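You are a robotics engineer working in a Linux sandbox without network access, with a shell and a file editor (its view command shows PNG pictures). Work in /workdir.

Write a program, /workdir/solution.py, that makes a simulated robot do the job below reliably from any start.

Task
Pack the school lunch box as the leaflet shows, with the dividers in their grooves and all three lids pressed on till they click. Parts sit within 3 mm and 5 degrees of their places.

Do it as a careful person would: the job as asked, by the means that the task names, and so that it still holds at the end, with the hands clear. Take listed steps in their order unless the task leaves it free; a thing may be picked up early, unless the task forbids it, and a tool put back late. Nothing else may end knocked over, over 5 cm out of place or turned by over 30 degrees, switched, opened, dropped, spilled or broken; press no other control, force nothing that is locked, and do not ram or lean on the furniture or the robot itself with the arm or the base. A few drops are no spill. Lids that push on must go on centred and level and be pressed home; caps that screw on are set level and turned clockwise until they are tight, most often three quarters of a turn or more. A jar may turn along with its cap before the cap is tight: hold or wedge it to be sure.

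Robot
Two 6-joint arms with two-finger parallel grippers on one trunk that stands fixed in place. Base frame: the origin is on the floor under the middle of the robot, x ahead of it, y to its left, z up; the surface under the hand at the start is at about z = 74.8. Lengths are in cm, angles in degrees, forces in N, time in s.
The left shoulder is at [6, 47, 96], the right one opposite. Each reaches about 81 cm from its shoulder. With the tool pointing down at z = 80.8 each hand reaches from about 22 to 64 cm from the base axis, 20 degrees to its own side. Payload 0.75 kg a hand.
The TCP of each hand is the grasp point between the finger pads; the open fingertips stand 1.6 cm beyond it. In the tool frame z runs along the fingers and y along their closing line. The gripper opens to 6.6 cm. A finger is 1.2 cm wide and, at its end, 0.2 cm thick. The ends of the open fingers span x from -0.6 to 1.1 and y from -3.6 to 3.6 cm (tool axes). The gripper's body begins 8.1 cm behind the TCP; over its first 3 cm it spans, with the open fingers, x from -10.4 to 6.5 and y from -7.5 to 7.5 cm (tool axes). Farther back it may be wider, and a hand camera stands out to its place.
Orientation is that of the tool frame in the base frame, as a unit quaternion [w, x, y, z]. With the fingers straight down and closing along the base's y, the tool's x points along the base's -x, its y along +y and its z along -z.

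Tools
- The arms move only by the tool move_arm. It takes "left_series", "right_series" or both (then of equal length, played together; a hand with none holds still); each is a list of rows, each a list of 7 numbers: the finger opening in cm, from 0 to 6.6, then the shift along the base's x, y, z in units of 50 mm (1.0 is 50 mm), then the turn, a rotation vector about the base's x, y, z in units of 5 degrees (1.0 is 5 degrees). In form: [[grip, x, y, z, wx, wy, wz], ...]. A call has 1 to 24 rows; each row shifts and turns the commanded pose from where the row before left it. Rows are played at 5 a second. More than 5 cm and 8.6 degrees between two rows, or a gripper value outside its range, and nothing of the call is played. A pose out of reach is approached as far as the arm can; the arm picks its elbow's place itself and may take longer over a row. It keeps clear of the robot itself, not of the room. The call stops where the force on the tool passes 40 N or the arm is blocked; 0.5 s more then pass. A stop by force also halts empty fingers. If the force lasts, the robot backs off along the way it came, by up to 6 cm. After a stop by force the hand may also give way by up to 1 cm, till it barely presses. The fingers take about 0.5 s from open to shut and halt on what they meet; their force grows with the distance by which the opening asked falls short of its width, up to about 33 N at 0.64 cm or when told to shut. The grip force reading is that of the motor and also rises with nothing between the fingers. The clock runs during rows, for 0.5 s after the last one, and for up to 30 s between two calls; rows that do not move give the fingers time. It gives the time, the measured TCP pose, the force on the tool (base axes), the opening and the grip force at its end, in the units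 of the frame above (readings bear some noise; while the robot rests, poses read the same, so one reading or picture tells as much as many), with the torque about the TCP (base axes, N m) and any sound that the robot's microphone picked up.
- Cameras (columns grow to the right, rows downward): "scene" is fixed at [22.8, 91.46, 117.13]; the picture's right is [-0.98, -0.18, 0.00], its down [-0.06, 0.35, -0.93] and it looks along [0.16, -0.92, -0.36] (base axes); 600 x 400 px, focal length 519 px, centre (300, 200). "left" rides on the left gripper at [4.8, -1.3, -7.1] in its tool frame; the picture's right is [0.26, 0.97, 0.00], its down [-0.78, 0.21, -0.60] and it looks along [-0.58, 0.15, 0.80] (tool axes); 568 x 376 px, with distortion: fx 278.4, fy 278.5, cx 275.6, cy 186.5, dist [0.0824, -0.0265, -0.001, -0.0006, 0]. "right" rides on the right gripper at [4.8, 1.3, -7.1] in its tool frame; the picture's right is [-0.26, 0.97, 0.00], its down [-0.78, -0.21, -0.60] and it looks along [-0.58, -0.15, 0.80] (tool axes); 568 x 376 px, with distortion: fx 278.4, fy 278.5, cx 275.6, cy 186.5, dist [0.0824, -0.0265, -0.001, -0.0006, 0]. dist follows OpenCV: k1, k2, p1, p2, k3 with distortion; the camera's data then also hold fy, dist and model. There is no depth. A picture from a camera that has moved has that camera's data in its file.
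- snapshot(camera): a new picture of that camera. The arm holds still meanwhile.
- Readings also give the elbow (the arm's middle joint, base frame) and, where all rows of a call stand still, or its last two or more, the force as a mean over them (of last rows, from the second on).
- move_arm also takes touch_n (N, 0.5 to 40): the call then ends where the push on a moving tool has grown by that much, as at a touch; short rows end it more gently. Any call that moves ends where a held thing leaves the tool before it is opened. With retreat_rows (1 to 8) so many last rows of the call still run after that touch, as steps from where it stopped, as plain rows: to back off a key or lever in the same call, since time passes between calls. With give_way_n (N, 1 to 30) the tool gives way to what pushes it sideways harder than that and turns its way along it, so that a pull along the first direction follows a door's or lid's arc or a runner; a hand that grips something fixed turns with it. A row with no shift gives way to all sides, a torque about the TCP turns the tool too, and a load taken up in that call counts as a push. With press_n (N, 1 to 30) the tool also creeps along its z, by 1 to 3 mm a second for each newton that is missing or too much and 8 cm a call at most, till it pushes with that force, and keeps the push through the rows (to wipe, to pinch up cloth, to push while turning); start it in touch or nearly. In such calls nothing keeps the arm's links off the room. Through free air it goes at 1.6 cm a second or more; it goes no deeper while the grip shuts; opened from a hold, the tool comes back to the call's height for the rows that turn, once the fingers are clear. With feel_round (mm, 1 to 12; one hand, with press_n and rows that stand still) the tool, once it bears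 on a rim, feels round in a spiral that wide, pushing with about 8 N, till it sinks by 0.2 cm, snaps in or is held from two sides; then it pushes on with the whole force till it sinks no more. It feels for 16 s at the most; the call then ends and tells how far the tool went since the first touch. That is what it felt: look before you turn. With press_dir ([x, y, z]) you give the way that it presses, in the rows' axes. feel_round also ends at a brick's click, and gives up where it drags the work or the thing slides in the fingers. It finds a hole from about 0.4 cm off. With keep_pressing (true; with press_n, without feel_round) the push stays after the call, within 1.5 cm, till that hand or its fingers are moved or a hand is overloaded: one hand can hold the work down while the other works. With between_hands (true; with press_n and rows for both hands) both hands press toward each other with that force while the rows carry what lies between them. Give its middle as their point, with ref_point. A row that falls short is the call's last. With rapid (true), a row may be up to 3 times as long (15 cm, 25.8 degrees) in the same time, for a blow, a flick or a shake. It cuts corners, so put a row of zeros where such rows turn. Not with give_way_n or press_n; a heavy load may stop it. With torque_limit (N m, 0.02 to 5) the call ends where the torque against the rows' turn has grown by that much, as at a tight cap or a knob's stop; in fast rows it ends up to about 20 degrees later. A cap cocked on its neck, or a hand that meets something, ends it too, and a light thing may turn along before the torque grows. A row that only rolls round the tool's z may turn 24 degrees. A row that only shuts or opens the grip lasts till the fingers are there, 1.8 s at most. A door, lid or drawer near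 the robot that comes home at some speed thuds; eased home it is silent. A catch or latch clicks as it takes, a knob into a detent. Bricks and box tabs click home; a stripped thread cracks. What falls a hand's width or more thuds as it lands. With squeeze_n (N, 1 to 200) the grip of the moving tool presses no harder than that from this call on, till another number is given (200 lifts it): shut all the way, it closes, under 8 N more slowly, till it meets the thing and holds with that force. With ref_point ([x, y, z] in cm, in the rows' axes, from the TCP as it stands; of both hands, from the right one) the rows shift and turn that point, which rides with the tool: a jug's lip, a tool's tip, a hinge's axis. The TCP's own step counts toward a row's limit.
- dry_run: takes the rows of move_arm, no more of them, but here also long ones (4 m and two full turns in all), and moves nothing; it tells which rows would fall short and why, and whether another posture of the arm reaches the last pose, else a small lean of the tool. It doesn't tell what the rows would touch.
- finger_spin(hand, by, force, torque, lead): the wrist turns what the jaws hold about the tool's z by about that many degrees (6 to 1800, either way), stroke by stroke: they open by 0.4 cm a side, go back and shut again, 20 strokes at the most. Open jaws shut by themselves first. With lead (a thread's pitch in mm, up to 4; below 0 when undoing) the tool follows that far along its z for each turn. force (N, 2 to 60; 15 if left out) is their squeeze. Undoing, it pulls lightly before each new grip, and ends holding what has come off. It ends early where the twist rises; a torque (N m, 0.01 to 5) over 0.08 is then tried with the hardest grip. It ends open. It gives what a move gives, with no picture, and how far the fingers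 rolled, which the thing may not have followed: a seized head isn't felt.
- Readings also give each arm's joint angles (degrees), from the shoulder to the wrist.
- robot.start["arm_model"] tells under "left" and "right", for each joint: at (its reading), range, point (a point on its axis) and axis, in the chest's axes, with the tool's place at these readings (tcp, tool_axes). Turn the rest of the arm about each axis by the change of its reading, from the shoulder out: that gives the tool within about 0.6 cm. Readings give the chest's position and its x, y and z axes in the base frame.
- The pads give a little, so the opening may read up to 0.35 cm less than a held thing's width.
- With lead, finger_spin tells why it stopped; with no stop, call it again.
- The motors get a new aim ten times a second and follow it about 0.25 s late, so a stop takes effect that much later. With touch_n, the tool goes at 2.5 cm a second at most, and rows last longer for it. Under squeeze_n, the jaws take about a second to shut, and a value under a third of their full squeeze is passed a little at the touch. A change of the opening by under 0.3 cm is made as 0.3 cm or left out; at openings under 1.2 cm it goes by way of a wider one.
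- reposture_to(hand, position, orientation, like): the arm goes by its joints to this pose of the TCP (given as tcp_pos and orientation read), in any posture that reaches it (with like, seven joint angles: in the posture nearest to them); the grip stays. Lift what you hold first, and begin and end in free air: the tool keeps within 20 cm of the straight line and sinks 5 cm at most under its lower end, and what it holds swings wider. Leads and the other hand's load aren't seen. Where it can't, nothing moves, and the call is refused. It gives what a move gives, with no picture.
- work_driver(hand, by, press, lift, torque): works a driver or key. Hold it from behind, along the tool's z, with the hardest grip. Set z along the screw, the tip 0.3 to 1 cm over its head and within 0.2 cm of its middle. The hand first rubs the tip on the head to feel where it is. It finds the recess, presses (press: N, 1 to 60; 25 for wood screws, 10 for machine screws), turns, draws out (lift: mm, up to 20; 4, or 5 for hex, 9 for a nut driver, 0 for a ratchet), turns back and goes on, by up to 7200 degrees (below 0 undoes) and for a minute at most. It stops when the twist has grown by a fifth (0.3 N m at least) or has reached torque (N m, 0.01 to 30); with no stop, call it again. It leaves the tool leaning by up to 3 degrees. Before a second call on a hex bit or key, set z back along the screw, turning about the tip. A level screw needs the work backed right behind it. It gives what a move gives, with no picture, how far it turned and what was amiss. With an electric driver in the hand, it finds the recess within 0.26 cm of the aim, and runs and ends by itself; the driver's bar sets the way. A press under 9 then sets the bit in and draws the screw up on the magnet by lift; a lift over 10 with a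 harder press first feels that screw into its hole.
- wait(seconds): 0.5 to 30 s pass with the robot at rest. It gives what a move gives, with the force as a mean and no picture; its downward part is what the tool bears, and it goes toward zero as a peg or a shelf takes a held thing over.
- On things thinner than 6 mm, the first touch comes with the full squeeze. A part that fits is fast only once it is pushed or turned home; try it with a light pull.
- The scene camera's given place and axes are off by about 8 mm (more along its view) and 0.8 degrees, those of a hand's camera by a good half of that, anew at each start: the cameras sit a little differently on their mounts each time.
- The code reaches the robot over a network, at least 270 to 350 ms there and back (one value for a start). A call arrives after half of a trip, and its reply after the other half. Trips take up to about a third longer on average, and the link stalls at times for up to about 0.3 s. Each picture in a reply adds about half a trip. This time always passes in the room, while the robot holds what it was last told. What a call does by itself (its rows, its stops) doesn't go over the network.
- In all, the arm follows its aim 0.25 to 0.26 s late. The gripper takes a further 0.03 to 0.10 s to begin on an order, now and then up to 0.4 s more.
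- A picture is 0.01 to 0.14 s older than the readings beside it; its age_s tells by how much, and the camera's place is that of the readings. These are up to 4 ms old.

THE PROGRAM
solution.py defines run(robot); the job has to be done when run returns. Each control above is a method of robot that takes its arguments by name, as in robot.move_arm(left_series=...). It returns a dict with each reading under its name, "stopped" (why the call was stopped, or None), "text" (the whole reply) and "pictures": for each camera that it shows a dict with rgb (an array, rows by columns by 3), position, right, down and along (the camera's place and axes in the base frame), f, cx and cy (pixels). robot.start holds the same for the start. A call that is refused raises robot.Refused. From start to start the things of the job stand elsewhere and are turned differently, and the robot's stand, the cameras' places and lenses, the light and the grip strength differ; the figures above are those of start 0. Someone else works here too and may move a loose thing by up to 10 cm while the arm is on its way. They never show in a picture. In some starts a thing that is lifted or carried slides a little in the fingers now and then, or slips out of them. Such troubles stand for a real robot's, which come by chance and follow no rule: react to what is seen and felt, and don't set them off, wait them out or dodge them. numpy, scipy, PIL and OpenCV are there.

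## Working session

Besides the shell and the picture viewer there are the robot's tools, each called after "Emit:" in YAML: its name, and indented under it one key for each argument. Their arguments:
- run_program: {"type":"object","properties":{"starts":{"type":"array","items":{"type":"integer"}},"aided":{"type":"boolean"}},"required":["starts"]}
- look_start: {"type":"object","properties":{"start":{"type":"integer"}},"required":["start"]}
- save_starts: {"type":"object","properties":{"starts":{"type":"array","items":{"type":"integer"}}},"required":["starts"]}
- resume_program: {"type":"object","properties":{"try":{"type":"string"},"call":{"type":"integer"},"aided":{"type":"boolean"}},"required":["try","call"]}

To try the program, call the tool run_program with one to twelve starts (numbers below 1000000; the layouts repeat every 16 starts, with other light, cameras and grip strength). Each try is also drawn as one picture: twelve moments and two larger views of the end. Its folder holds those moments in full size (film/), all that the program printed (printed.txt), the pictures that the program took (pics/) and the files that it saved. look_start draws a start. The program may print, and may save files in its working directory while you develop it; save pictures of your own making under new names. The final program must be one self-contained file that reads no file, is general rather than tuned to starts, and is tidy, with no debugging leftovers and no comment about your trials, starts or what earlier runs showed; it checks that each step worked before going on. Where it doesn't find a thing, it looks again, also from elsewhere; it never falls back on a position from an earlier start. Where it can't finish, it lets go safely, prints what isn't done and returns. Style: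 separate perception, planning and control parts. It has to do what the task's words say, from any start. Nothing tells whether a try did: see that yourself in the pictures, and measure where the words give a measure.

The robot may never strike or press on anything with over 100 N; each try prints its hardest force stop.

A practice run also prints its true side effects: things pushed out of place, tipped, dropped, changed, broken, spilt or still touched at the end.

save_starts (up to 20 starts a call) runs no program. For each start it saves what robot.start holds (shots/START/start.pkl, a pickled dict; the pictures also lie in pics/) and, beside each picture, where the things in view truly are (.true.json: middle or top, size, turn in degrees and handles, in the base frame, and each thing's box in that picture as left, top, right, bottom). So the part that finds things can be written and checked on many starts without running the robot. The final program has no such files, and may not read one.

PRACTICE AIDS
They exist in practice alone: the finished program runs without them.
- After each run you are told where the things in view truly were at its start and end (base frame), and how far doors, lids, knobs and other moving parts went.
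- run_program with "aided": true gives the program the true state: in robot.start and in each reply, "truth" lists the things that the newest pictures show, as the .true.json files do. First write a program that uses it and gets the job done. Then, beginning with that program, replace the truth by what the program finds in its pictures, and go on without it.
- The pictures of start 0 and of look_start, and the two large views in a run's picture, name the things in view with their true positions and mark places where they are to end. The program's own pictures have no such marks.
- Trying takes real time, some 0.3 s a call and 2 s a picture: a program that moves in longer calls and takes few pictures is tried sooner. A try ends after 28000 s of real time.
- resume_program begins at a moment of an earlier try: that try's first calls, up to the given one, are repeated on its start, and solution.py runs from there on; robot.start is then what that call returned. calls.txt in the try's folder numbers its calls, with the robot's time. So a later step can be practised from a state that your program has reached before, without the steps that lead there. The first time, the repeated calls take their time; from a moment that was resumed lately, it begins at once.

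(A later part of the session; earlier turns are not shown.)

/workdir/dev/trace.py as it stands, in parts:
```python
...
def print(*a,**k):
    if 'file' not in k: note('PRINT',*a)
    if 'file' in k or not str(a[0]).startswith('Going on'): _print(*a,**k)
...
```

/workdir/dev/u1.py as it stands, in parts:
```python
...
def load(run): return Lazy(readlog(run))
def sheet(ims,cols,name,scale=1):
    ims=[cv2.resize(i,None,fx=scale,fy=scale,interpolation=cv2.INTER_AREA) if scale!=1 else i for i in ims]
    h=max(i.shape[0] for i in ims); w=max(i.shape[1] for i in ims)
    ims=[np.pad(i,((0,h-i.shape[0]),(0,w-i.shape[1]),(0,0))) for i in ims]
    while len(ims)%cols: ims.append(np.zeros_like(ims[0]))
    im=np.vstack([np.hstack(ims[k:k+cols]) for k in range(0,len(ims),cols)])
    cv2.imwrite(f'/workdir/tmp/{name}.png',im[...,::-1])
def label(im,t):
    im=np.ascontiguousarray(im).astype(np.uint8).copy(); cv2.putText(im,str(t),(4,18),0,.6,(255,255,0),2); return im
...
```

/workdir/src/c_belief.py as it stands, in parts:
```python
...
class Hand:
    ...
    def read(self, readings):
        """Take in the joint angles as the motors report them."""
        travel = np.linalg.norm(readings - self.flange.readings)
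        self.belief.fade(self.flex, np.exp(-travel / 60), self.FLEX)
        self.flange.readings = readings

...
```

```bash
cd /workdir; cat src/g_planning.py
```

```text
# =============================================================================
# Planning: grips, free room and viewpoints
# =============================================================================
REACH = 58.5  # from shoulder to wrist
EXTRA_MOVE = 5.0  # what one more move costs, as against reaching far or leaning the hand
NO_WAY_ON = 35.0  # what it costs if a thing that is set down can't go on to its goal from there
RISE = 7.0  # the arm has to reach this high over any grip, too


class Grip:
    """How a kind is taken: its width, the grip's height on it, and how far the fingertips reach past that.

    Only to be shifted, the thing may be gripped higher by what is to spare.
    Where there is no other way, the fingers may come at its sides askew by some angles."""

    def __init__(self, width, height, depth, opening=OPEN, spots=((0, 0, 0),), squeeze=200, spare=0.0, askew=(0,)):
        self.width, self.height, self.depth, self.opening = width, height, depth, opening
        self.spots, self.squeeze, self.spare, self.askew = spots, squeeze, spare, askew
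        self.release = width + (0.45 if width > 2 else 1.3)


GRIPS = {
    BOX: Grip(0.7, 4.0, 0.6, 3.0, [(7.8, y, 90) for y in (0, 1.8, -1.8, 5.4, -5.4, 8.8, -8.8)]
              + [(x, 10.8, 0) for x in (2, -2, 5.5, -5.5)]),
    LONG_DIVIDER: Grip(0.3, 3.1, 0.6, 2.4, [(x, 0, yaw) for x in (2.2, -2.2, 3.7, -3.7) for yaw in (0, 180)]),
    SHORT_DIVIDER: Grip(0.3, 3.1, 0.6, 2.4),
    FREEZER_BLOCK: Grip(5.4, 1.1, 0.45, 6.4, [(x, 0, 0) for x in (0, -1.5, -3)]),
    SANDWICH: Grip(5.2, 2.0, 0.7, squeeze=4, spare=1.1, askew=(0, 7, -7, 12, -12)),
    MUFFIN: Grip(5.4, 3.0, 0.6, squeeze=4, spare=1.0),
    SATSUMA: Grip(5.4, 1.95, 0.45, squeeze=6, spare=1.3),
    BOX_LID: Grip(1.5, 4.0, 0.5, 4.0),
    **dict.fromkeys((PURPLE_POT, YELLOW_POT), Grip(5.5, 4.2, 0.5, squeeze=10, spare=0.5)),
    **dict.fromkeys((CLOSED_PURPLE_POT, CLOSED_YELLOW_POT), Grip(5.7, 5.1, 0.55, squeeze=10, spare=0.4)),
    **dict.fromkeys((PURPLE_LID, YELLOW_LID), Grip(5.7, 0.85, 0.45))}


class Goal:
    """Where a thing is to go: a pose on another thing, or in the room."""

    def __init__(self, base, local):
        self.base, self.local = base, local

    @property
    def pose(self):
        return self.base.pose @ self.local if self.base else self.local

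    def turned(self, symmetry):
        return Goal(self.base, self.local @ symmetry)

    def nearest(self, thing):
        """The same goal, turned by that symmetry of a thing which lies nearest to its pose."""
        yaw, period = yaw_of(inverse(self.pose) @ thing.pose), thing.kind.period
        return self.turned(flat_pose(0, 0, 0, yaw - wrap(yaw, period) if period else yaw))

    def miss(self, thing):
        """How far a thing's middle is off sideways and in height, and by what angle it is turned and tilted."""
        local = inverse(self.nearest(thing).pose) @ thing.pose
        shift = local[:3, 3] + (local[:3, 2] - Z) * thing.kind.height / 2
        return np.linalg.norm(shift[:2]), abs(shift[2]), abs(yaw_of(local)), tilt_of(local)

    def ends(self, divider):
        """Where the top corners of a divider are, measured from their places."""
        corners = np.outer([1, -1], X) * divider.kind.wire[:, 0].max() + Z * divider.kind.height
        return apply(inverse(self.nearest(divider).pose) @ divider.pose, corners) - corners

    def seats(self, thing, leniency):
        """Whether a thing sits in its grooves or its compartment, if not yet exactly, or a lid level on its rim."""
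        sideways, height, _, tilt = self.miss(thing)
        if thing.kind in DIVIDERS:
            return (np.abs(self.ends(thing)) < (0.6, 0.35, 0.35)).all()
        if thing.kind in LIDS:
            return sideways < 0.65 and height < 0.38 and tilt < leniency * (1.0 if thing.kind is BOX_LID else 2.6)
        return sideways < 1.3 and height < 0.5 and tilt < 8


class Slot(Goal):
    """A divider's goal and the way there: one corner goes first and feels for the wall, which lines up the other.

    The corner pushes straight away from the box's middle, so that the box slides along and doesn't turn."""
    RIM = BOX.height - BOX_FLOOR

    def __init__(self, box, local, kind):
        super().__init__(box, local)
        middle = inverse(local)[:2, 3]
        self.half, self.aside = kind.wire[:, 0].max(), 0.0
        self.lead = np.sign(local[0, 0]) if kind is LONG_DIVIDER else -np.sign(middle[0])
        self.outward = np.array([self.lead, -middle[1] / self.half, 0])

    def tipped(self, drop, past, depth):
        """The leading edge hangs so much lower than the middle; it is that far past its place where it crosses
        the rim, and that deep under it."""
        corner = (self.lead * (self.half + min(past, 0)), self.aside, self.RIM) + max(past, 0) * self.outward
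        return pose(corner, about_y(self.lead * drop / self.half / DEG)) @ pose((-self.lead * self.half, 0, -depth))

    @property
    def entry(self):
        return self.tipped(0.65, -0.2, -0.6)


class Rim(Goal):
    """The box lid's goal and the way there: the corner next to the arm hooks over the box's, which lines up the others."""
    HALF = BOX_LID.wire.max(0) * [1, 1, 0]

    def __init__(self, box, local, side):
        super().__init__(box, local)
        self.outward = np.sign(apply(inverse(self.pose), SHOULDERS[side])) * [1, 1, 0]

    def tipped(self, drop, past, depth):
        """The leading corner hangs so much lower than its neighbours, that far outside its place and that deep under the rim."""
        corner = self.outward * self.HALF
        tilt = turn(np.array([-1 / corner[1], 1 / corner[0], 0]) * drop / 2 / DEG)
        return pose(corner + past * self.outward + Z * (BOX.height - BOX_LID_SEAT - depth), tilt) @ pose(-corner)

    @property
    def entry(self):
        return self.tipped(1.2, 0.3, -0.5)


class Grasp:
    """A way to move a thing: the tool's pose on it, after turning the thing's frame by one of its symmetries."""

    def __init__(self, cost, side, hold, opening, first_turn, last_turn):
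        self.cost, self.side, self.hold, self.opening = cost, side, hold, opening
        self.first_turn, self.last_turn = first_turn, last_turn

    def tool_on(self, thing):
        return thing.pose @ self.first_turn @ self.hold


def lean_cost(lean):
    return (lean / (25 if lean > 0 else 18)) ** 2


def reach_cost(reach):
    return np.where(reach < REACH, (np.maximum(reach - 50, 0) / 4) ** 2, np.inf)


def posture_cost(side, tool, rise=RISE):
    """What it costs an arm to be at a pose and to rise from there: its reach, and how near its joints are to their stops."""
    joints, risen = joints_for(side, tool), shifted(tool, Z * rise)
    if not within_range(joints, 12):
        return np.inf
    above = joints_for(side, risen) if rise else joints
    if not within_range(above, 8) or np.abs(above - joints).max() > 50:
        return np.inf
    cramped = (max(joints[2] - 136, 0) / 6) ** 2 + (max(24 - joints[4], 0) / 6) ** 2
    return float(reach_cost(max(stretch(side, tool), stretch(side, risen)))) + 0.5 * (joints[5] / 120) ** 2 + cramped


def within_reach(side, tool):
    """Whether an arm can get to a pose at all, without the margins that a plan keeps."""
    return stretch(side, shifted(tool, Z * 4)) < REACH + 1.4 and within_range(joints_for(side, tool), 5)


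@functools.lru_cache(maxsize=None)
def holds(kind):
    """The tool's poses on a kind, their costs, and the turns that leave the kind as it was."""
    grip, poses, costs = GRIPS[kind], [], []
    for (x, y, yaw), lean, askew in itertools.product(grip.spots, range(-25, 46, 5), grip.askew):
        rotation = turn(X * askew) @ leaning(yaw, lean)
        poses.append(pose((x, y, grip.height) - rotation @ (FINGERTIP - Z * grip.depth), rotation))
        off_centre = (0.3 if kind is FREEZER_BLOCK else 0.05) * (y if yaw == 90 else x) ** 2
        costs.append(lean_cost(lean) + off_centre + abs(askew))
    turns = [flat_pose(0, 0, 0, yaw) for yaw in range(0, 360, kind.period or 15)]
    return np.array(poses), np.array(costs), np.array(turns)


def reach_costs(kind, side, poses):
    """A quick estimate that leaves out obstacles: the cost of each hold on a thing at each pose."""
    tools, _, turns = holds(kind)
    wrists = np.einsum("tij,hj->thi", turns, [np.r_[wrist_of(tool), 1] for tool in tools])
    arms = np.einsum("pij,thj->pthi", np.reshape(poses, (-1, 4, 4))[:, :3], wrists) - SHOULDERS[side]
    return reach_cost(np.linalg.norm(arms + Z * RISE, axis=-1).min(1) + 0.3)


def direct_costs(kind, start, goals):
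    """A quick estimate of what it costs one hand to bring a thing from a pose to each of some others."""
    return np.min([holds(kind)[1] + reach_costs(kind, side, start) + reach_costs(kind, side, goals)
                   for side in SIDES], axis=(0, 2))


def handling_costs(kind, poses):
    """A quick estimate of what it costs the better hand to grip a thing at each of some poses."""
    return np.min([holds(kind)[1] + reach_costs(kind, side, poses) for side in SIDES], axis=(0, 2))


def transfer_costs(kind, start, goals, handover=4.0):
    """Like direct_costs, but a thing that stands by itself may be set down on the way for the other hand."""
    relayed = EXTRA_MOVE + handover + min(handling_costs(kind, start)[0], 10) + handling_costs(kind, goals)
    return np.minimum(direct_costs(kind, start, goals), np.inf if kind in DIVIDERS else relayed)


def gripper(opening):
    return fingers(opening) + PALM


def chair_back(mat, sign):
    """The room that a chair may take which is pushed in at the table's end beyond a mat."""
    inner = MAT_HALF[1] + 6
    corners = [(x, sign * y, z) for x in (-8, 60) for y, z in [(inner, 0), (inner + 7, 27), (60, 27), (60, 0)]]
    return Solid(apply(mat.pose, corners))


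class Obstacles:
    """The table, the things on it, whatever stands behind and beside them, and the posts under the shoulders."""
    PALM_WIRE = np.vstack([solid.wire(3.0) for solid in PALM])

    def __init__(self, scene, without=()):
        things = [thing for thing in scene.known() + scene.mats
                  if thing.sightings and thing not in without and not scene.holder(thing)]
        self.points = np.vstack([apply(thing.pose, thing.kind.wire) for thing in things] + [np.zeros((0, 3))])
        self.solids = [(inverse(thing.pose), solid) for thing in things for solid in thing.kind.body]
        self.far_edge = scene.far_edge
        self.chairs = [chair_back(mat, sign) for mat, sign in zip(scene.mats, (1, -1)) if mat.sightings]

    def clearance(self, tool, opening, enough=1.0):
        """The least room round the gripper, up to what is enough."""
        solids = gripper(opening)
        corners = apply(tool, np.vstack([solid.corners for solid in solids]))
        heights = corners[:, 2] - TABLE
        room = min(enough, heights.min(), (self.far_edge + 2 + heights / 2 - corners[:, 0]).min())
        hull = np.r_[corners, apply(tool, self.PALM_WIRE)]
        for chair in self.chairs:
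            room = min(room, chair.distance(hull).min() - 1.2)
        for shoulder in SHOULDERS.values():
            room = min(room, np.linalg.norm(np.maximum(hull - shoulder, (-np.inf, -np.inf, 0)), axis=1).min() - 9.5)
        points = apply(inverse(tool), self.points)
        points = points[(np.abs(points[:, :2]) < (13, 9)).all(1) & (points[:, 2] < 3)]
        pairs = [(solid, points) for solid in solids]
        pairs += [(solid, apply(to_thing, corners[heights < 10])) for to_thing, solid in self.solids]
        for solid, points in pairs:
            near = points[((points - solid.middle) ** 2).sum(1) < (solid.radius + enough) ** 2]
            if len(near):
                room = min(room, solid.distance(near).min())
        return room

    def drop(self, tool, opening):
        """How far above a pose the fingers have to stay to be clear."""
        height = 0.0
        while height < 6:
            room = self.clearance(shifted(tool, Z * height), opening, 0.2)
            if room > 0.04:
                return height
            height += max(0.1, -room)
        return np.inf


def cheapest(costs, extra, limit):
    """The least sum of a listed cost and a further one that is slow to reckon, and its index."""
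    best = (limit, None)
    for index in np.argsort(costs):
        if costs[index] >= best[0]:
            break
        best = min(best, (costs[index] + extra(index), index), key=lambda entry: entry[0])
    return best if best[1] is not None else (np.inf, None)


def room_cost(room):
    return ((0.8 - min(room, 0.8)) / 0.3) ** 2 if room > 0.05 else np.inf


def fall_cost(height):
    return 3 * height if height < 3.3 else np.inf


def retry_cost(thing, tool):
    """A grip that was tried at this very place has not got the thing away from there."""
    return 3 * sum((np.array(gap(tool, tried)) < (2.5, 12)).all() for tried in thing.grips_tried)


def plan_grasp(scene, thing, start, goal, without=()):
    """The cheapest grasp that takes a thing from one pose to another, or None."""
    grip, (tools, costs, turns) = GRIPS[thing.kind], holds(thing.kind)
    obstacles, stops = Obstacles(scene, [thing, *without]), [(goal, RISE)]
    if thing.kind in DIVIDERS:
        stops.append((goal @ Slot(scene.box, inverse(scene.box.pose) @ goal, thing.kind).entry, 0))
    best = Grasp(np.inf, None, None, None, None, None)
    for side in scene.free_sides():
        bounds = costs + reach_costs(thing.kind, side, [start, goal]).sum(0)
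        for index in np.argsort(bounds):
            if bounds[index] >= best.cost:
                break
            firsts, lasts = start @ turns @ tools[index], goal @ turns @ tools[index]
            first, first_turn = cheapest([posture_cost(side, tool) for tool in firsts], lambda k: room_cost(
                obstacles.clearance(firsts[k], grip.opening) + 0.4 * (grip.height < 1.5)
            ) + retry_cost(thing, firsts[k]), best.cost - costs[index])
            if first_turn is None:
                continue
            postures = [max(posture_cost(side, stop @ turned @ tools[index], rise) for stop, rise in stops)
                        for turned in turns]
            last, last_turn = cheapest(postures, lambda k: fall_cost(
                obstacles.drop(lasts[k], grip.release)), best.cost - costs[index] - first)
            if costs[index] + first + last < best.cost:
                best = Grasp(costs[index] + first + last, side, tools[index], grip.opening,
                             turns[first_turn], turns[last_turn])
    return best if best.side else None


def plan_shift(scene, thing, goal):
    """The cheapest grasp, as high on a thing as the walls round it demand, that shifts it a little; or None."""
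    grip, (tools, costs, turns) = GRIPS[thing.kind], holds(thing.kind)
    obstacles = Obstacles(scene, [thing])
    grasps = [Grasp(cost + posture_cost(side, thing.pose @ turned @ tool) + tightness, side, tool,
                    min(grip.width + play, OPEN), turned, turned)
< truncated lines 307-308 >
...in ((0.9, 0), (0.55, 2), (0.25, 6))]

    def height(grasp):
        return max(obstacles.drop(grasp.tool_on(thing), grasp.opening),
                   obstacles.drop(goal @ grasp.last_turn @ grasp.hold, min(grip.release, grasp.opening)))

    _, index = cheapest([grasp.cost for grasp in grasps], lambda k: np.interp(
        height(grasps[k]), [0, grip.spare + 0.01], [0, 3], right=np.inf), np.inf)
    if index is None:
        return None
    grasps[index].hold = shifted(grasps[index].hold, Z * height(grasps[index]))
    return grasps[index]


def plan_drag(scene, goal):
    """The cheapest pinch on a wall by which to drag the box along its cleared lane to a goal, or None."""
    tools, costs, turns = holds(BOX)
    box, opening = scene.box, GRIPS[BOX].opening
    cleared = [box] + in_the_way(scene, lane(box, goal))
    before, after = Obstacles(scene, cleared), Obstacles(scene, cleared + scene.packed())
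    grasps = [Grasp(cost + posture_cost(side, box.pose @ turned @ tool) + posture_cost(side, goal @ turned @ tool),
                    side, tool, opening, turned, turned)
              for side in scene.free_sides() for tool, cost in zip(tools, costs) for turned in turns]
    _, index = cheapest([grasp.cost for grasp in grasps], lambda k: room_cost(min(
        before.clearance(grasps[k].tool_on(box), opening),
        after.clearance(goal @ grasps[k].first_turn @ grasps[k].hold, opening))), np.inf)
    return None if index is None else grasps[index]


def plan_touch(scene, point, without):
    """The side and pose in which shut fingers best press down on a point, or None."""
    obstacles, options = Obstacles(scene, without), []
    for side, yaw, lean in itertools.product(scene.free_sides(), range(0, 360, 15), range(0, 46, 5)):
        rotation = leaning(yaw, lean)
        options.append((side, pose(point - rotation @ (FINGERTIP + 0.5 * X * min(lean / 5, 1)), rotation), lean))
    _, index = cheapest([posture_cost(side, tool) + lean_cost(lean) for side, tool, lean in options],
                        lambda k: room_cost(obstacles.clearance(options[k][1], 0) + 0.5), np.inf)
    return None if index is None else options[index][:2]


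class FloorPlan:
    """A map of how far each spot is from the edges of the table and of the mats, and from other things."""
    CELL, CORNER, SHAPE = 0.25, np.array([0.0, -90.0]), (400, 720)

    def __init__(self, scene, footprints=(), with_edges=True):
        free = np.zeros(self.SHAPE, np.uint8)
        mats = [apply(mat.pose, MAT.foot) for mat in scene.mats]
        sideways = np.vstack(mats)[:, 1]
        low, high = self.cells([(scene.near_edge, sideways.min()), (scene.far_edge, sideways.max())])
        free[low[0]:high[0], low[1]:high[1]] = 1
        cv2.polylines(free, [self.hull(points) for points in mats], True, 0)
        free |= not with_edges
        for points in footprints:
            cv2.fillConvexPoly(free, self.hull(points), 0)
        self.room = cv2.distanceTransform(free, cv2.DIST_L2, 5) * self.CELL

    def cells(self, points):
        cells = np.round((np.asarray(points)[..., :2] - self.CORNER) / self.CELL).astype(np.int32)
        return np.clip(cells, 0, np.array(self.SHAPE, np.int32) - 1)

    def hull(self, points):
        return cv2.convexHull(np.ascontiguousarray(self.cells(points)[:, ::-1]))

    def margins(self, kind, poses):
        """The least room round a kind at each of some poses."""
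        rim = kind.wire[np.unique(np.round(kind.wire[:, :2] / 0.7), axis=0, return_index=True)[1]]
        cells = self.cells(np.einsum("pij,nj->pni", poses[:, :2, :3], rim) + poses[:, None, :2, 3])
        return self.room[cells[..., 0], cells[..., 1]].min(1)


def footprint(kind, *poses, margin=0.0):
    """Points whose hull covers a thing on its way over some poses."""
    points = np.vstack([apply(at, kind.wire) for at in poses])
    points = cv2.convexHull(points[:, :2].astype(np.float32))[:, 0]
    return (points[:, None] + ring(margin, 0, 8)[:, :2]).reshape(-1, 2)


def overlap(first, second):
    hulls = [cv2.convexHull(points.astype(np.float32)) for points in (first, second)]
    return cv2.intersectConvexConvex(*hulls)[0] > 0


def in_the_way(scene, area):
    """The things outside the box that stand in an area."""
    return [thing for thing in scene.parts if thing.sightings and not thing.parent
            and thing.kind not in DIVIDERS + (BOX_LID,) and overlap(footprint(thing.kind, thing.pose), area)]


def lane(box, goal):
    """The area that the box needs on its way to a goal, with room for a finger there. What it stands next to, it may leave behind."""
    way = goal[:3, 3] - box.place
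    started = shifted(box.pose, way * 1.5 / max(np.linalg.norm(way), 1.5))
    return np.vstack([footprint(BOX, started, margin=0.6), footprint(BOX, goal, margin=1.2)])


def table_spots(scene):
    return np.array(list(itertools.product(np.arange(scene.near_edge + 3, scene.far_edge - 3), np.arange(-60, 60))))


def handover_costs(scene, stations):
    """For each pose of the box, what it costs both hands to reach the best spot that it leaves free."""
    floor, spots = FloorPlan(scene), table_spots(scene)
    spots = spots[floor.room[tuple(floor.cells(spots).T)] > 3.5]
    places = np.c_[spots, scene.ground(SANDWICH, spots)]
    poses, costs = np.array([pose(place) for place in places]), holds(SATSUMA)[1]
    costs = sum((np.where(costs > 1.5, np.inf, costs) + reach_costs(SATSUMA, side, poses)).min(1) for side in SIDES)
    free = [(np.abs(apply(inverse(station), places)[:, :2]) > (12.8, 15.8)).any(1) for station in stations]
    return np.minimum(np.where(free, costs, np.inf).min(1), NO_WAY_ON)


def task_costs(scene, tasks, stations):
    """For each pose of the box, what some tasks cost: (kind, its poses now, its place in the box)."""
    costs, handover = np.zeros(len(stations)), handover_costs(scene, stations)
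    for kind, starts, local in tasks:
        places, weight = [local], 1
        if kind in DIVIDERS:
            places, weight = [local, shifted(local @ Slot(scene.box, local, kind).entry, Z * -RISE)], 1.5
        costs += weight * np.minimum(np.min([np.max([transfer_costs(kind, start, stations @ place, handover)
                                                     for place in places], 0) for start in starts], 0), 100)
    return costs


def plan_station(scene, work, shunned):
    """Where the box best stands, given a function that tells what the work to come costs at each of some poses.

    It should leave room for the fingers beside things that can be gripped only one way."""
    box, yaw = scene.box, np.mean([yaw_of(mat.pose) for mat in scene.mats])
    places = itertools.product(np.arange(scene.near_edge + 9, scene.near_edge + 22), box.place[1] + np.arange(-16, 17))
    poses = np.array([flat_pose(x, y, TABLE, yaw) for x, y in places])
    poses = np.r_[[box.pose], poses[FloorPlan(scene).margins(BOX, poses) > 0.7]]
    costs = np.r_[0, np.full(len(poses) - 1, EXTRA_MOVE)] + work(poses)
    for thing in [thing for thing in scene.known() if thing.kind in (SANDWICH, FREEZER_BLOCK) and not thing.parent]:
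        room = FloorPlan(scene, [footprint(thing.kind, thing.pose)], False).margins(BOX, poses)
        costs += np.interp(room, [1.0, 1.2, 3.0], [0, EXTRA_MOVE, 0])
    for at in shunned:
        costs += 100 * (np.linalg.norm(poses[:, :3, 3] - at[:3, 3], axis=1) < 3)

    def effort(index):
        if index and plan_drag(scene, poses[index]) is None:
            return np.inf
        return EXTRA_MOVE * len(in_the_way(scene, lane(box, poses[index]))) if index else 0

    return poses[cheapest(costs, effort, np.inf)[1]]


def plan_rest(scene, thing, goal, keep_free, without=(), gone=(), no_way_on=NO_WAY_ON):
    """The best free spot on a thing's way to a goal: the cost of both legs, the spot and the first grasp.

    Some things may be left out of account altogether, and others as gone by the second leg,
    which never costs more than having no way on."""
    kind, spots = thing.kind, table_spots(scene)
    turns = [flat_pose(0, 0, 0, yaw) for yaw in (range(-90, 90, 15) if kind.period else [0])]
    others = [footprint(other.kind, other.pose) for other in scene.known() if other not in [thing, *without]]
    floor = FloorPlan(scene, keep_free + others)
    spots = spots[floor.room[tuple(floor.cells(spots).T)] > GRIPS[kind].width / 2]
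    poses = np.array([shifted(turned, place) for place in np.c_[spots, scene.ground(kind, spots)] for turned in turns])
    poses = poses[floor.margins(kind, poses) > 0.8] if len(poses) else poses
    best = (np.inf, None, None)
    if not len(poses):
        return best
    crowding = np.maximum(3.5 - FloorPlan(scene, others, False).margins(kind, poses), 0) ** 2 / 2
    costs = direct_costs(kind, thing.pose, poses) + np.minimum(direct_costs(kind, goal, poses), no_way_on) + crowding
    costs += 0.03 * np.linalg.norm(poses[:, :3, 3] - thing.place, axis=1)
    for _ in range(20):
        index = np.argmin(costs)
        if costs[index] >= best[0]:
            break
        first = plan_grasp(scene, thing, thing.pose, poses[index], without=without)
        if first:
            second = plan_grasp(scene, thing, poses[index], goal, without=[*without, *gone])
            cost = first.cost + min(second.cost if second else np.inf, no_way_on) + crowding[index]
            best = min(best, (cost, poses[index], first), key=lambda plan: plan[0])
        alike = np.abs(wrap(np.arctan2(poses[:, 1, 0], poses[:, 0, 0]) / DEG - yaw_of(poses[index]), 180)) < 40
        costs[alike & (np.linalg.norm(poses[:, :3, 3] - poses[index, :3, 3], axis=1) < 2.5)] = np.inf
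    return best


def plan_draw(thing):
    """The point on a flat thing's top by which to draw it toward the nearer arm, and how far."""
    toward = toward_shoulder(min(SIDES, key=lambda side: np.linalg.norm(SHOULDERS[side] - thing.place)), thing.place)
    along = np.sign(thing.pose[:3, 0] @ toward) * 0.65 * thing.kind.wire[:, 0].max()
    return np.array([along, 0, thing.kind.height]), 8 * toward


def skeleton(side, tool):
    """Points along an arm from its elbow to its fingers."""
    _, points, _ = chain(side, joints_for(side, tool))
    return np.vstack([np.linspace(points[2], points[3], 8), np.linspace(points[3], tool[:3, 3] - 8 * tool[:3, 2], 4)])


def arms_apart(side, tool, other_side, other):
    """Whether two arms keep well clear of each other."""
    bones = np.linalg.norm(skeleton(side, tool)[:, None] - skeleton(other_side, other), axis=-1).min()
    if bones < 13 or bones > 32:
        return bones > 32
    solids = gripper(OPEN)
    corners = np.vstack([solid.corners for solid in solids])
    return all(solid.distance(apply(inverse(a) @ b, corners)).min() > 4
               for a, b in ((tool, other), (other, tool)) for solid in solids)


def viewpoint(hand, target, distance, swing, lean, row=130):
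    """The tool's pose from which its camera shows a target in a row of the picture, between the fingers."""
    toward = target - SHOULDERS[hand.side]
    rotation = leaning(np.arctan2(toward[1], toward[0]) / DEG + swing * (1 if hand.side == "left" else -1), lean)
    ray = np.array([0, (row - 186) / 278, 1])
    return pose(target - rotation @ apply(hand.camera.local, ray / np.linalg.norm(ray) * distance), rotation)


def plan_views(scene, middle, near=None):
    """One side, tool pose and target after another, to see all the table round a middle from several places.

    What lies near a given place counts for more, and so do things that have seldom been seen."""
    cells = middle + np.array(list(itertools.product(range(-20, 14, 3), range(-48, 49, 3), [2])))
    targets = middle + np.array(list(itertools.product(range(-18, 10, 9), range(-45, 46, 9), [2])))
    options, cameras, costs, sights = [], [], [], []
    hands = [scene.hands[side] for side in scene.free_sides()]
    for hand, target, swing, lean in itertools.product(hands, targets, range(-120, 121, 30), (-10, 5, 20)):
        tool = viewpoint(hand, target, 33, swing, lean, 160)
        camera = tool @ hand.camera.local
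        if abs(camera[1, 3] - middle[1]) < 50 and posture_cost(hand.side, tool, 0) < 4:
            ahead = apply(inverse(camera), cells)
            distances, rays = np.linalg.norm(ahead, axis=1), ahead / np.maximum(ahead[:, 2:], 1)
            shown = (np.abs(rays[:, :2]) < (0.85, 0.55)).all(1) & (ahead[:, 2] > 5)
            shown &= ~hidden(rays, np.inf, [(hand.camera.local, fingers(OPEN))])
            sights.append(shown * np.minimum((camera[2, 3] - TABLE) * 40 / distances ** 2, 1) ** 2)
            options.append((hand.side, tool, target))
            cameras.append(camera[:3, 3])
            costs.append(0.03 * posture_cost(hand.side, tool, 0) + (swing / 300) ** 2)
    sights, worth, wants = np.array(sights), 1 - np.array(costs), np.ones(len(cells))

    def close_to(place, width):
        return np.exp(-((cells - place)[:, :2] ** 2).sum(1) / (2 * width ** 2))

    if near is not None:
        wants += 40 * close_to(near, 8)
    for _ in range(28):
        doubts = sum(close_to(thing.place, 3) for thing in scene.known() if thing.sightings < 3)
        best = np.argmax(sights @ (wants + doubts) * worth)
        yield options[best]
        wants *= 1 - 0.65 * sights[best]
        worth = worth * np.interp(np.linalg.norm(cameras - cameras[best], axis=1), [3, 12], [0, 1])


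def plan_park(hand):
    """Where a hand is out of the other's way; what it holds stays upright."""
    side, tool = hand.side, hand.tool.pose
    sign = np.sign(SHOULDERS[side][1])
    if not hand.held:
        return pose((30, 38 * sign, 103), leaning(-20 * sign, 0))
    rotation = about_z(-20 * sign - joints_for(side, tool)[0]) @ tool[:3, :3]
    return pose(SHOULDERS[side] + (30, -11 * sign, 20) + HAND * rotation[:, 2], rotation)


def plan_post(scene, hand, worker, targets):
    """The pose from which an idle hand best watches the other one work at some points, or None."""
    target, best = targets.mean(0), (np.inf, None)
    busy = [shifted(worker.tool.pose, Z * rise) for rise in (-5, 0, RISE)]
    obstacles = Obstacles(scene)
    for distance, swing, lean in itertools.product(range(24, 41, 4), range(-75, 76, 25), (0, 12, 24, 36)):
        tool = viewpoint(hand, target, distance, swing, lean)
        cost = distance / 6 + posture_cost(hand.side, tool, 0) / 2 + ((lean - 24) / 20) ** 2
        if cost >= best[0] or tool[2, 3] < TABLE + 12 or obstacles.clearance(tool, OPEN, 2) < 2:
            continue
        camera = tool @ hand.camera.local
        ahead = apply(inverse(camera), targets)
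        rays = ahead / ahead[:, 2:]
        cost += 6 * hidden(rays, ahead[:, 2] - 0.3, [(inverse(busy[1]) @ camera, gripper(worker.opening))]).mean()
        cost += 20 * (np.abs(rays[:, :2]) > (0.9, 0.6)).any(1).mean()
        if cost < best[0] and all(arms_apart(hand.side, tool, worker.side, other) for other in busy):
            best = (cost, tool)
    return best[1]
```

```bash
cd /workdir; cat dev/u1.py; python3 - <<'E'
import cv2,glob,numpy as np
fs=sorted(glob.glob('runs/022_start154/pics/*.png'))
print(len(fs))
import pickle
f=open('runs/022_start154/log.pkls','rb'); L=[]
while True:
    try: L.append(pickle.load(f))
    except EOFError: break
print(len(L),[ (i,L[i]['call'],L[i]['side']) for i in range(27,40)])
print([x.split('/')[-1] for x in fs[27:45]])
E
```

```text
exec(open('/workdir/dev/an.py').read())
import glob
def readlog(run):
    d=f'/workdir/runs/{run}'
    if os.path.exists(d+'/log.pkl'): return pickle.load(open(d+'/log.pkl','rb'))
    L=[]; fs=sorted(glob.glob(d+'/pics/*.png'),key=lambda f:int(os.path.basename(f).split('_')[0]))[3:]
    with open(d+'/log.pkls','rb') as f:
        while f.peek(1): L.append(pickle.load(f)); L[-1]['file']=fs[len(L)-1] if len(L)<=len(fs) else None
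    return L
def fetch(s):
    r=s['c']['rgb']
    if r is None: s['c']['rgb']=np.ascontiguousarray(cv2.imread(s['file'])[...,::-1])
    elif r.ndim<3: s['c']['rgb']=cv2.imdecode(r,1)
    return s
def pic(s): return Picture(fetch(s)['c'],s.get('warmth',1.0))
class Lazy(list):
    def __getitem__(s,i):
        r=list.__getitem__(s,i)
        return [fetch(x) for x in r] if isinstance(i,slice) else fetch(r)
def load(run): return Lazy(readlog(run))
def sheet(ims,cols,name,scale=1):
    ims=[cv2.resize(i,None,fx=scale,fy=scale,interpolation=cv2.INTER_AREA) if scale!=1 else i for i in ims]
    h=max(i.shape[0] for i in ims); w=max(i.shape[1] for i in ims)
    ims=[np.pad(i,((0,h-i.shape[0]),(0,w-i.shape[1]),(0,0))) for i in ims]
    while len(ims)%cols: ims.append(np.zeros_like(ims[0]))
    im=np.vstack([np.hstack(ims[k:k+cols]) for k in range(0,len(ims),cols)])
    cv2.imwrite(f'/workdir/tmp/{name}.png',im[...,::-1])
def label(im,t):
    im=np.ascontiguousarray(im).astype(np.uint8).copy(); cv2.putText(im,str(t),(4,18),0,.6,(255,255,0),2); return im
def wires(s,im=None,kinds=None):
    p=pic(s); im=(s['c']['rgb'] if im is None else im).copy()
    K={k.name:k for k in globals().values() if isinstance(k,Kind)}
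    for n,P,k in s['things']:
        if k and (kinds is None or n in kinds):
            a=apply(inverse(s['cam'])@P,K[n].wire); a=a[a[:,2]>1]
            for x in p.pixels(a[::3]):
                if abs(x).max()<2000: cv2.circle(im,tuple(np.round(x).astype(int).tolist()),0,(255,0,0),-1)
    return im
KINDS={k.name:k for k in list(globals().values()) if isinstance(k,Kind)}
NAMES={'lunch box':'teal lunch box','sandwich':'sandwich quarter','purple pot':'purple snack pot','yellow pot':'yellow snack pot','muffin':'chocolate muffin','box lid':'lunch box lid'}
class FakeHand: pass
def parts_of(s,idx,P=None):
    n,Q,_=s['things'][idx]; P=Q if P is None else P; p=pic(s)
    bodies=[(t,fingers(o)+(PALM if k!=s['side'] else [])) for k,(t,o) in s['tools'].items()]
    bodies+=[(q,KINDS[m].body) for j,(m,q,k) in enumerate(s['things']) if k and j!=idx and m!='mat']
    screens=[(inverse(a)@s['cam'],b) for a,b in bodies]
    return p,View(None,p,None).outlines(KINDS[n],screens)(inverse(s['cam'])@P)
146
143 [(27, 59, 'right'), (28, 61, 'left'), (29, 63, 'left'), (30, 66, 'left'), (31, 70, 'left'), (32, 71, 'left'), (33, 72, 'left'), (34, 73, 'left'), (35, 74, 'right'), (36, 75, 'right'), (37, 76, 'left'), (38, 77, 'right'), (39, 78, 'right')]
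['090_right.png', '093_right.png', '107_left.png', '110_right.png', '114_left.png', '117_left.png', '122_left.png', '127_left.png', '130_left.png', '132_left.png', '134_left.png', '137_right.png', '139_right.png', '141_left.png', '143_right.png', '146_right.png', '148_left.png', '150_right.png']
```

```bash
cd /workdir; cat > tmp/v.py <<'E'
exec(open('/workdir/dev/u1.py').read())
L=load('022_start154')
sheet([label(L[i]['c']['rgb'],i) for i in (28,31,32,33,34,37)],2,'a')
E
python3 tmp/v.py
```

```text
(no output)
```

View /workdir/tmp/a.png

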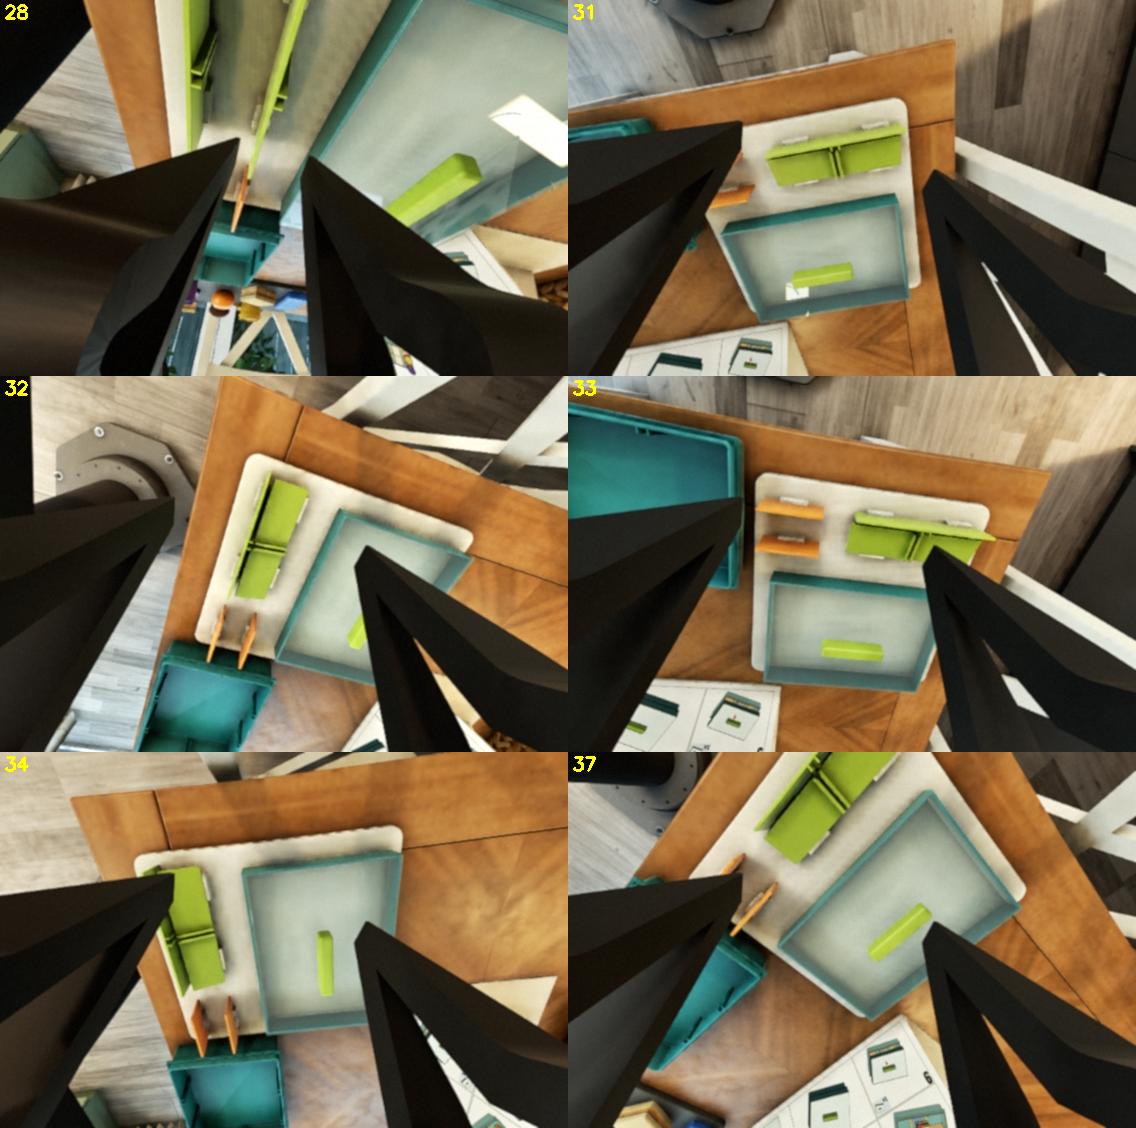

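```bash
cd /workdir; for r in 018_start79 019_start75 020_start115 020_start120 021_start131 021_start133 021_start136 021_start140; do echo "== $r"; grep -B2 "left the tool" runs/$r/notes.txt | grep -v "^--" | sed 's/the commanded pose.*//; s/  */ /g' | cut -c1-150; grep -A4 "slipped out" runs/$r/notes.txt | grep look_for | cut -c1-100; done; cat src/h_control.py
```

```text
== 018_start79
 50 308 #40 r satsuma True 92/135 v1.00 true [-15.9 -10.5 4. ] foot 2.0 y-120 t0 est [-15.89 -10.44 4.22] y43.5 t0.6
 50 308 set_down right goal[ 44.5 -27. 76. ] 2.0
 51 311 REPLY stopped in row 6 (right hand): the held thing left the tool; 
 76 387 #50 r purple pot True 137/138 v0.88 true [-15.8 3.9 4.4] foot 1.9 y-99 t0 est [-15.84 3.88 4.51] y59.5 t0.4
 76 387 set_down right goal[ 48.5 -46. 76. ] 2.0
 77 390 REPLY heard: thud, thud, thud | stopped in row 5 (right hand): the held thing left the tool; 
  52   312 look_for [satsuma] [ 30.72 -16.94  82.56]
  78   391 look_for [purple pot] [30.78 -2.41 82.29]
== 019_start75
 92 383 #51 l long divider True 57/64 v0.50 true [-2.5 35.7 5. ] foot 3.0 y0 t0 est [-2.51 36.15 5.07] y-90.1 t1.5
 92 383 slot_in left goal[ 0. -3.6 0.33]
 93 386 REPLY stopped in row 7 (left hand): the held thing left the tool; 
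  94   387 look_for [long divider] [39.12 34.47 83.65]
 125   541 look_for [long divider]
== 020_start115
 186 708 #96 r freezer block True 124/125 v0.39 true [ 20.8 -20.7 3.7] foot 2.8 y0 t0 est [ 20.84 -20.71 3.7 ] y89.7 t0.1
 186 708 set_down right goal[0. 0. 0.33] 4.869999999999999
 187 711 REPLY stopped in row 5 (right hand): the held thing left the tool; 
 509 1856 #246 l box lid True 133/165 v0.10 true [13.8 33.5 5.4] foot 2.7 y-92 t1 est [13.95 33.34 5.25] y-92.3 t1.2
 509 1856 cover left goal[0. 0. 3.9]
 512 1866 REPLY stopped in row 5 (left hand): the held thing left the tool; 
 188   712 look_for [freezer block] [ 57.97 -20.91  82.68]
 512  1866 look_for [box lid] [46.85 23.28 83.79]
== 020_start120
 186 704 go right err [0.02 0.06 0.31] [-13.5, -2.6, -0.5]
 188 708 grip right 0 -> 5.35 23.0
 189 710 REPLY stopped in row 6 (right hand): the held thing left the tool; 
 189   710 look_for [freezer block] [ 57.73 -20.71  78.08]
== 021_start131
 253 924 #143 r sandwich True 117/144 v0.80 true [ -2.66 -15.06 4.6 ] foot 3.2 y-90 t0 est [ -2.69 -14.9 4.37] y-1.3 t6.1
 253 924 set_down right goal[-3.5 0. 1.88] 3.3199999999999994
 254 928 REPLY stopped in row 9 (right hand): the held thing left the tool; 
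 255   929 look_for [sandwich] [ 36.02 -15.82  82.94]
== 021_start133
 232 894 put_back left
 232 894 set_down left goal[38.21 39.13 75.99] 2.0
 234 902 REPLY stopped in row 10 (left hand): the held thing left the tool; 
== 021_start136
 70 340 #40 l long divider True 61/62 v0.40 true [ 3.38 38.85 5.2 ] foot 3.1 y0 t0 est [ 3.01 38.8 5.13] y-90.7 t0.5
 70 340 slot_in left goal[0. 3.6 0.33]
 71 343 REPLY stopped in row 5 (left hand): the held thing left the tool; 
  72   344 look_for [long divider] [39.06 38.95 82.64]
== 021_start140
1340 4198 take box lid <left c9.1 at[-0.06 0. ] y0 l25 t0,180>
1347 4221 grip left 0 -> 1.53 33.0
1348 4224 REPLY stopped in row 8 (left hand): the held thing left the tool; 
1348  4224 look_for [box lid] [50.98 12.72 80.87]


# =============================================================================
# Control: moving the arms
# =============================================================================
class Joints:
    """Sag and friction of an arm's soft joints, learnt from where the arm comes to rest."""
    STIFFNESS = np.array([2.0, 4.4, 3.9, 0.6, 1.2, 0.25])  # N m a degree
    FRICTION = np.array([0.19, 1.0, 0.38, 0.25, 0.35, 0.33])  # degrees by which a joint trails
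    STILL = np.array([0.05, 0.08, 0.12, 0.12, 0.12, 0.2])  # a smaller turn isn't asked for

    def __init__(self):
        self.terms = np.c_[[0, -0.1, 0.25, 0, 0, 0], self.FRICTION]
        self.spread = np.array([np.diag([0.5 * f, 0.15 * f]) ** 2 for f in self.FRICTION])

    @staticmethod
    def loading(angles):
        """How the arm's weight adds to each joint's sag, and by what factor it changes its friction."""
        _, points, axes = chain("left", angles)
        load = np.linalg.norm((points[3] + 8 * axes[5] - points[0])[:2]) / 50
        return np.array([0, 1.7 * load, 0, 0, 0, 0]), np.array([1, 0.28 + 0.9 * load, 1, 1, 1, 1])

    def aim(self, angles, senses):
        """The command under which joints that turn in those senses arrive at those angles."""
        sag, factors = self.loading(angles)
        return angles - sag - self.terms[:, 0] + self.terms[:, 1] * factors * senses

    def learn(self, angles, misses, senses, travel):
        factors = self.loading(angles)[1]
        for j, friction in enumerate(self.FRICTION):
            self.spread[j] += np.diag([0.03 + 0.15 * friction * min(travel / 40, 1), 0.01 * friction]) ** 2
            if senses[j]:
                row = np.array([1, -senses[j] * factors[j]])
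                gain = self.spread[j] @ row / (row @ self.spread[j] @ row + 0.13 ** 2)
                self.terms[j] += gain * np.clip(misses[j], -0.5, 0.5)
                self.spread[j] -= np.outer(gain, row @ self.spread[j])


def paced(costs):
    """Where along a path each row ends, if a row may cost one: gentle at both ends."""
    total = max(costs.sum(), 1e-6)
    count = int(total) + 3
    rows = np.arange(count)
    speeds = np.minimum(np.minimum((rows + 1) / 2, 0.15 * 2.0 ** (count - 1 - rows)), 1)
    while speeds.sum() < total:
        speeds = np.insert(speeds, len(speeds) // 2, 1)
    marks = np.cumsum(speeds) / speeds.sum() * total
    return np.interp(marks, np.r_[0, np.cumsum(costs)], np.arange(len(costs) + 1))


class Arm:
    """Moves one hand along true poses."""

    def __init__(self, robot, hand):
        self.robot, self.hand, self.side = robot, hand, hand.side
        self.joints = Joints()
        self.grip, self.adrift, self.clicks, self.mounts = OPEN, False, 0, []
        self.read(robot.start)
        self.command = tool_at(self.side, self.joints.aim(hand.flange.readings, 0))

    @property
    def pose(self):
        return self.hand.tool.pose

    def read(self, reply):
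        """The joint angles come rounded; the tool's place refines them."""
        self.reply = reply
        self.clicks += bool(re.search(r"heard:.*(snap|click)", reply["text"]))
        mirror = -1 if self.side == "left" else 1
        angles = np.array(reply[self.side + "_joint angles"])[[0, 1, 3, 4, 5, 6]] * [mirror, 1, 1, mirror, 1, mirror]
        place = tool_at(self.side, angles)[:3, 3]
        self.hand.read(angles + np.linalg.pinv(lever_arms(self.side, angles, place), 0.1)
                       @ (reply[self.side + "_tcp_pos"] - place))
        self.hand.opening = reply[self.side + "_gripper_width"]

    def read_camera(self, picture):
        """A picture's place tells the joint angles finely, once the first few have shown how it rides on the tool."""
        nominal = camera_mount(self.side)
        if len(self.mounts) < 10:
            self.mounts.append(step_of(inverse(tool_at(self.side, self.hand.flange.readings) @ nominal) @ picture.given))
        self.hand.read(joints_for(self.side, picture.given @ inverse(nominal @ nudge(np.mean(self.mounts, 0)))))

    def play(self, commands, **options):
        """Send commanded poses as rows; tells why they were stopped, if so."""
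        rows = []
        for command in commands:
            shift = command[:3, 3] - self.command[:3, 3]
            rotation = turn_vector(command[:3, :3] @ self.command[:3, :3].T)
            count = int(max(np.linalg.norm(shift) / 4.8, np.linalg.norm(rotation) / 8.4)) + 1
            rows += [[float(self.grip), *map(float, np.r_[shift, rotation] / 5 / count)]] * count
            self.command = command
        for part in np.array_split(np.array(rows), (len(rows) + 23) // 24):
            self.read(self.robot.move_arm(**{self.side + "_series": part.tolist()}, **options))
            stopped = self.reply["stopped"] or ("out of reach" if "hand out of reach" in self.reply["text"] else None)
            if stopped:
                return self.lose_command(stopped)
        return None

    def lose_command(self, reason):
        """The arm isn't where it was sent, so its commanded pose is only roughly known."""
        self.command, self.adrift = tool_at(self.side, self.hand.flange.readings), True
        return reason

    def follow(self, path, pace=3.5, free=True, **options):
        """Go along close true poses by so many cm a row, making up for sag and friction."""
        start = self.hand.flange.readings
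        joints = np.array([self.hand.readings_for(tool) for tool in path])
        steps = np.array([gap(a, b) for a, b in zip(path, path[1:])])
        costs = np.max([steps[:, 0] / pace, steps[:, 1] / (2.2 * pace),
                        np.abs(np.diff(joints, axis=0)).max(1) / (3 * pace)], axis=0)
        anchor, senses, commands = start.copy(), np.zeros(6), []
        for at in paced(costs):
            angles = np.array([np.interp(at, np.arange(len(path)), joint) for joint in joints.T])
            moving = np.abs(angles - anchor) > Joints.STILL
            senses[moving], anchor[moving] = np.sign(angles - anchor)[moving], angles[moving]
            commands.append(tool_at(self.side, self.joints.aim(angles, senses)))
        commands += [commands[-1]] * 2 + [tool_at(self.side, self.joints.aim(angles, 0))]
        stopped = self.play(commands, **options)
        if free and not stopped:
            if not self.adrift and gap(self.pose, path[-1])[0] > 1.7:
                self.adrift = True
                return "it fell short"
            misses = self.hand.flange.readings - angles
            self.joints.learn(angles, misses, senses * (not self.adrift), np.linalg.norm(angles - start))
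        return stopped

    def go(self, target, pace=1.0, **options):
        return self.follow(line(self.pose, target), pace, **options)

    def push(self, force):
        """Press straight down with about that force, and let up again."""
        angles = self.hand.flange.readings
        torques = -lever_arms(self.side, angles, tool_at(self.side, angles)[:3, 3])[2] / DEG / 100
        resting = self.joints.aim(angles, 0)
        loaded = self.joints.aim(angles, np.clip(torques * 20, -1, 1)) + force * torques / Joints.STIFFNESS
        shares = [0.25, 0.5, 0.7, 0.85, 1, 1, 1, 1]
        stopped = self.play([tool_at(self.side, resting + share * (loaded - resting)) for share in shares])
        self.play([tool_at(self.side, self.joints.aim(self.hand.flange.readings, 0))] * 2)
        return stopped

    def anchor(self):
        """Put the commanded pose at a known place again, as is needed after a stop."""
        command = tool_at(self.side, self.joints.aim(self.hand.flange.readings, 0))
        vector = turn_vector(command[:3, :3]) * DEG
        angle = np.linalg.norm(vector)
        try:
            self.read(self.robot.reposture_to(
                hand=self.side, position=command[:3, 3].tolist(), like=self.reply[self.side + "_joint angles"],
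                orientation=np.r_[np.cos(angle / 2), np.sin(angle / 2) * vector / angle].tolist()))
        except self.robot.Refused:
            return
        self.command, self.adrift = command, bool(self.reply["stopped"])

    def set_grip(self, opening, rows=3, **options):
        self.grip = opening
        return self.play([self.command] * rows, **options)
```

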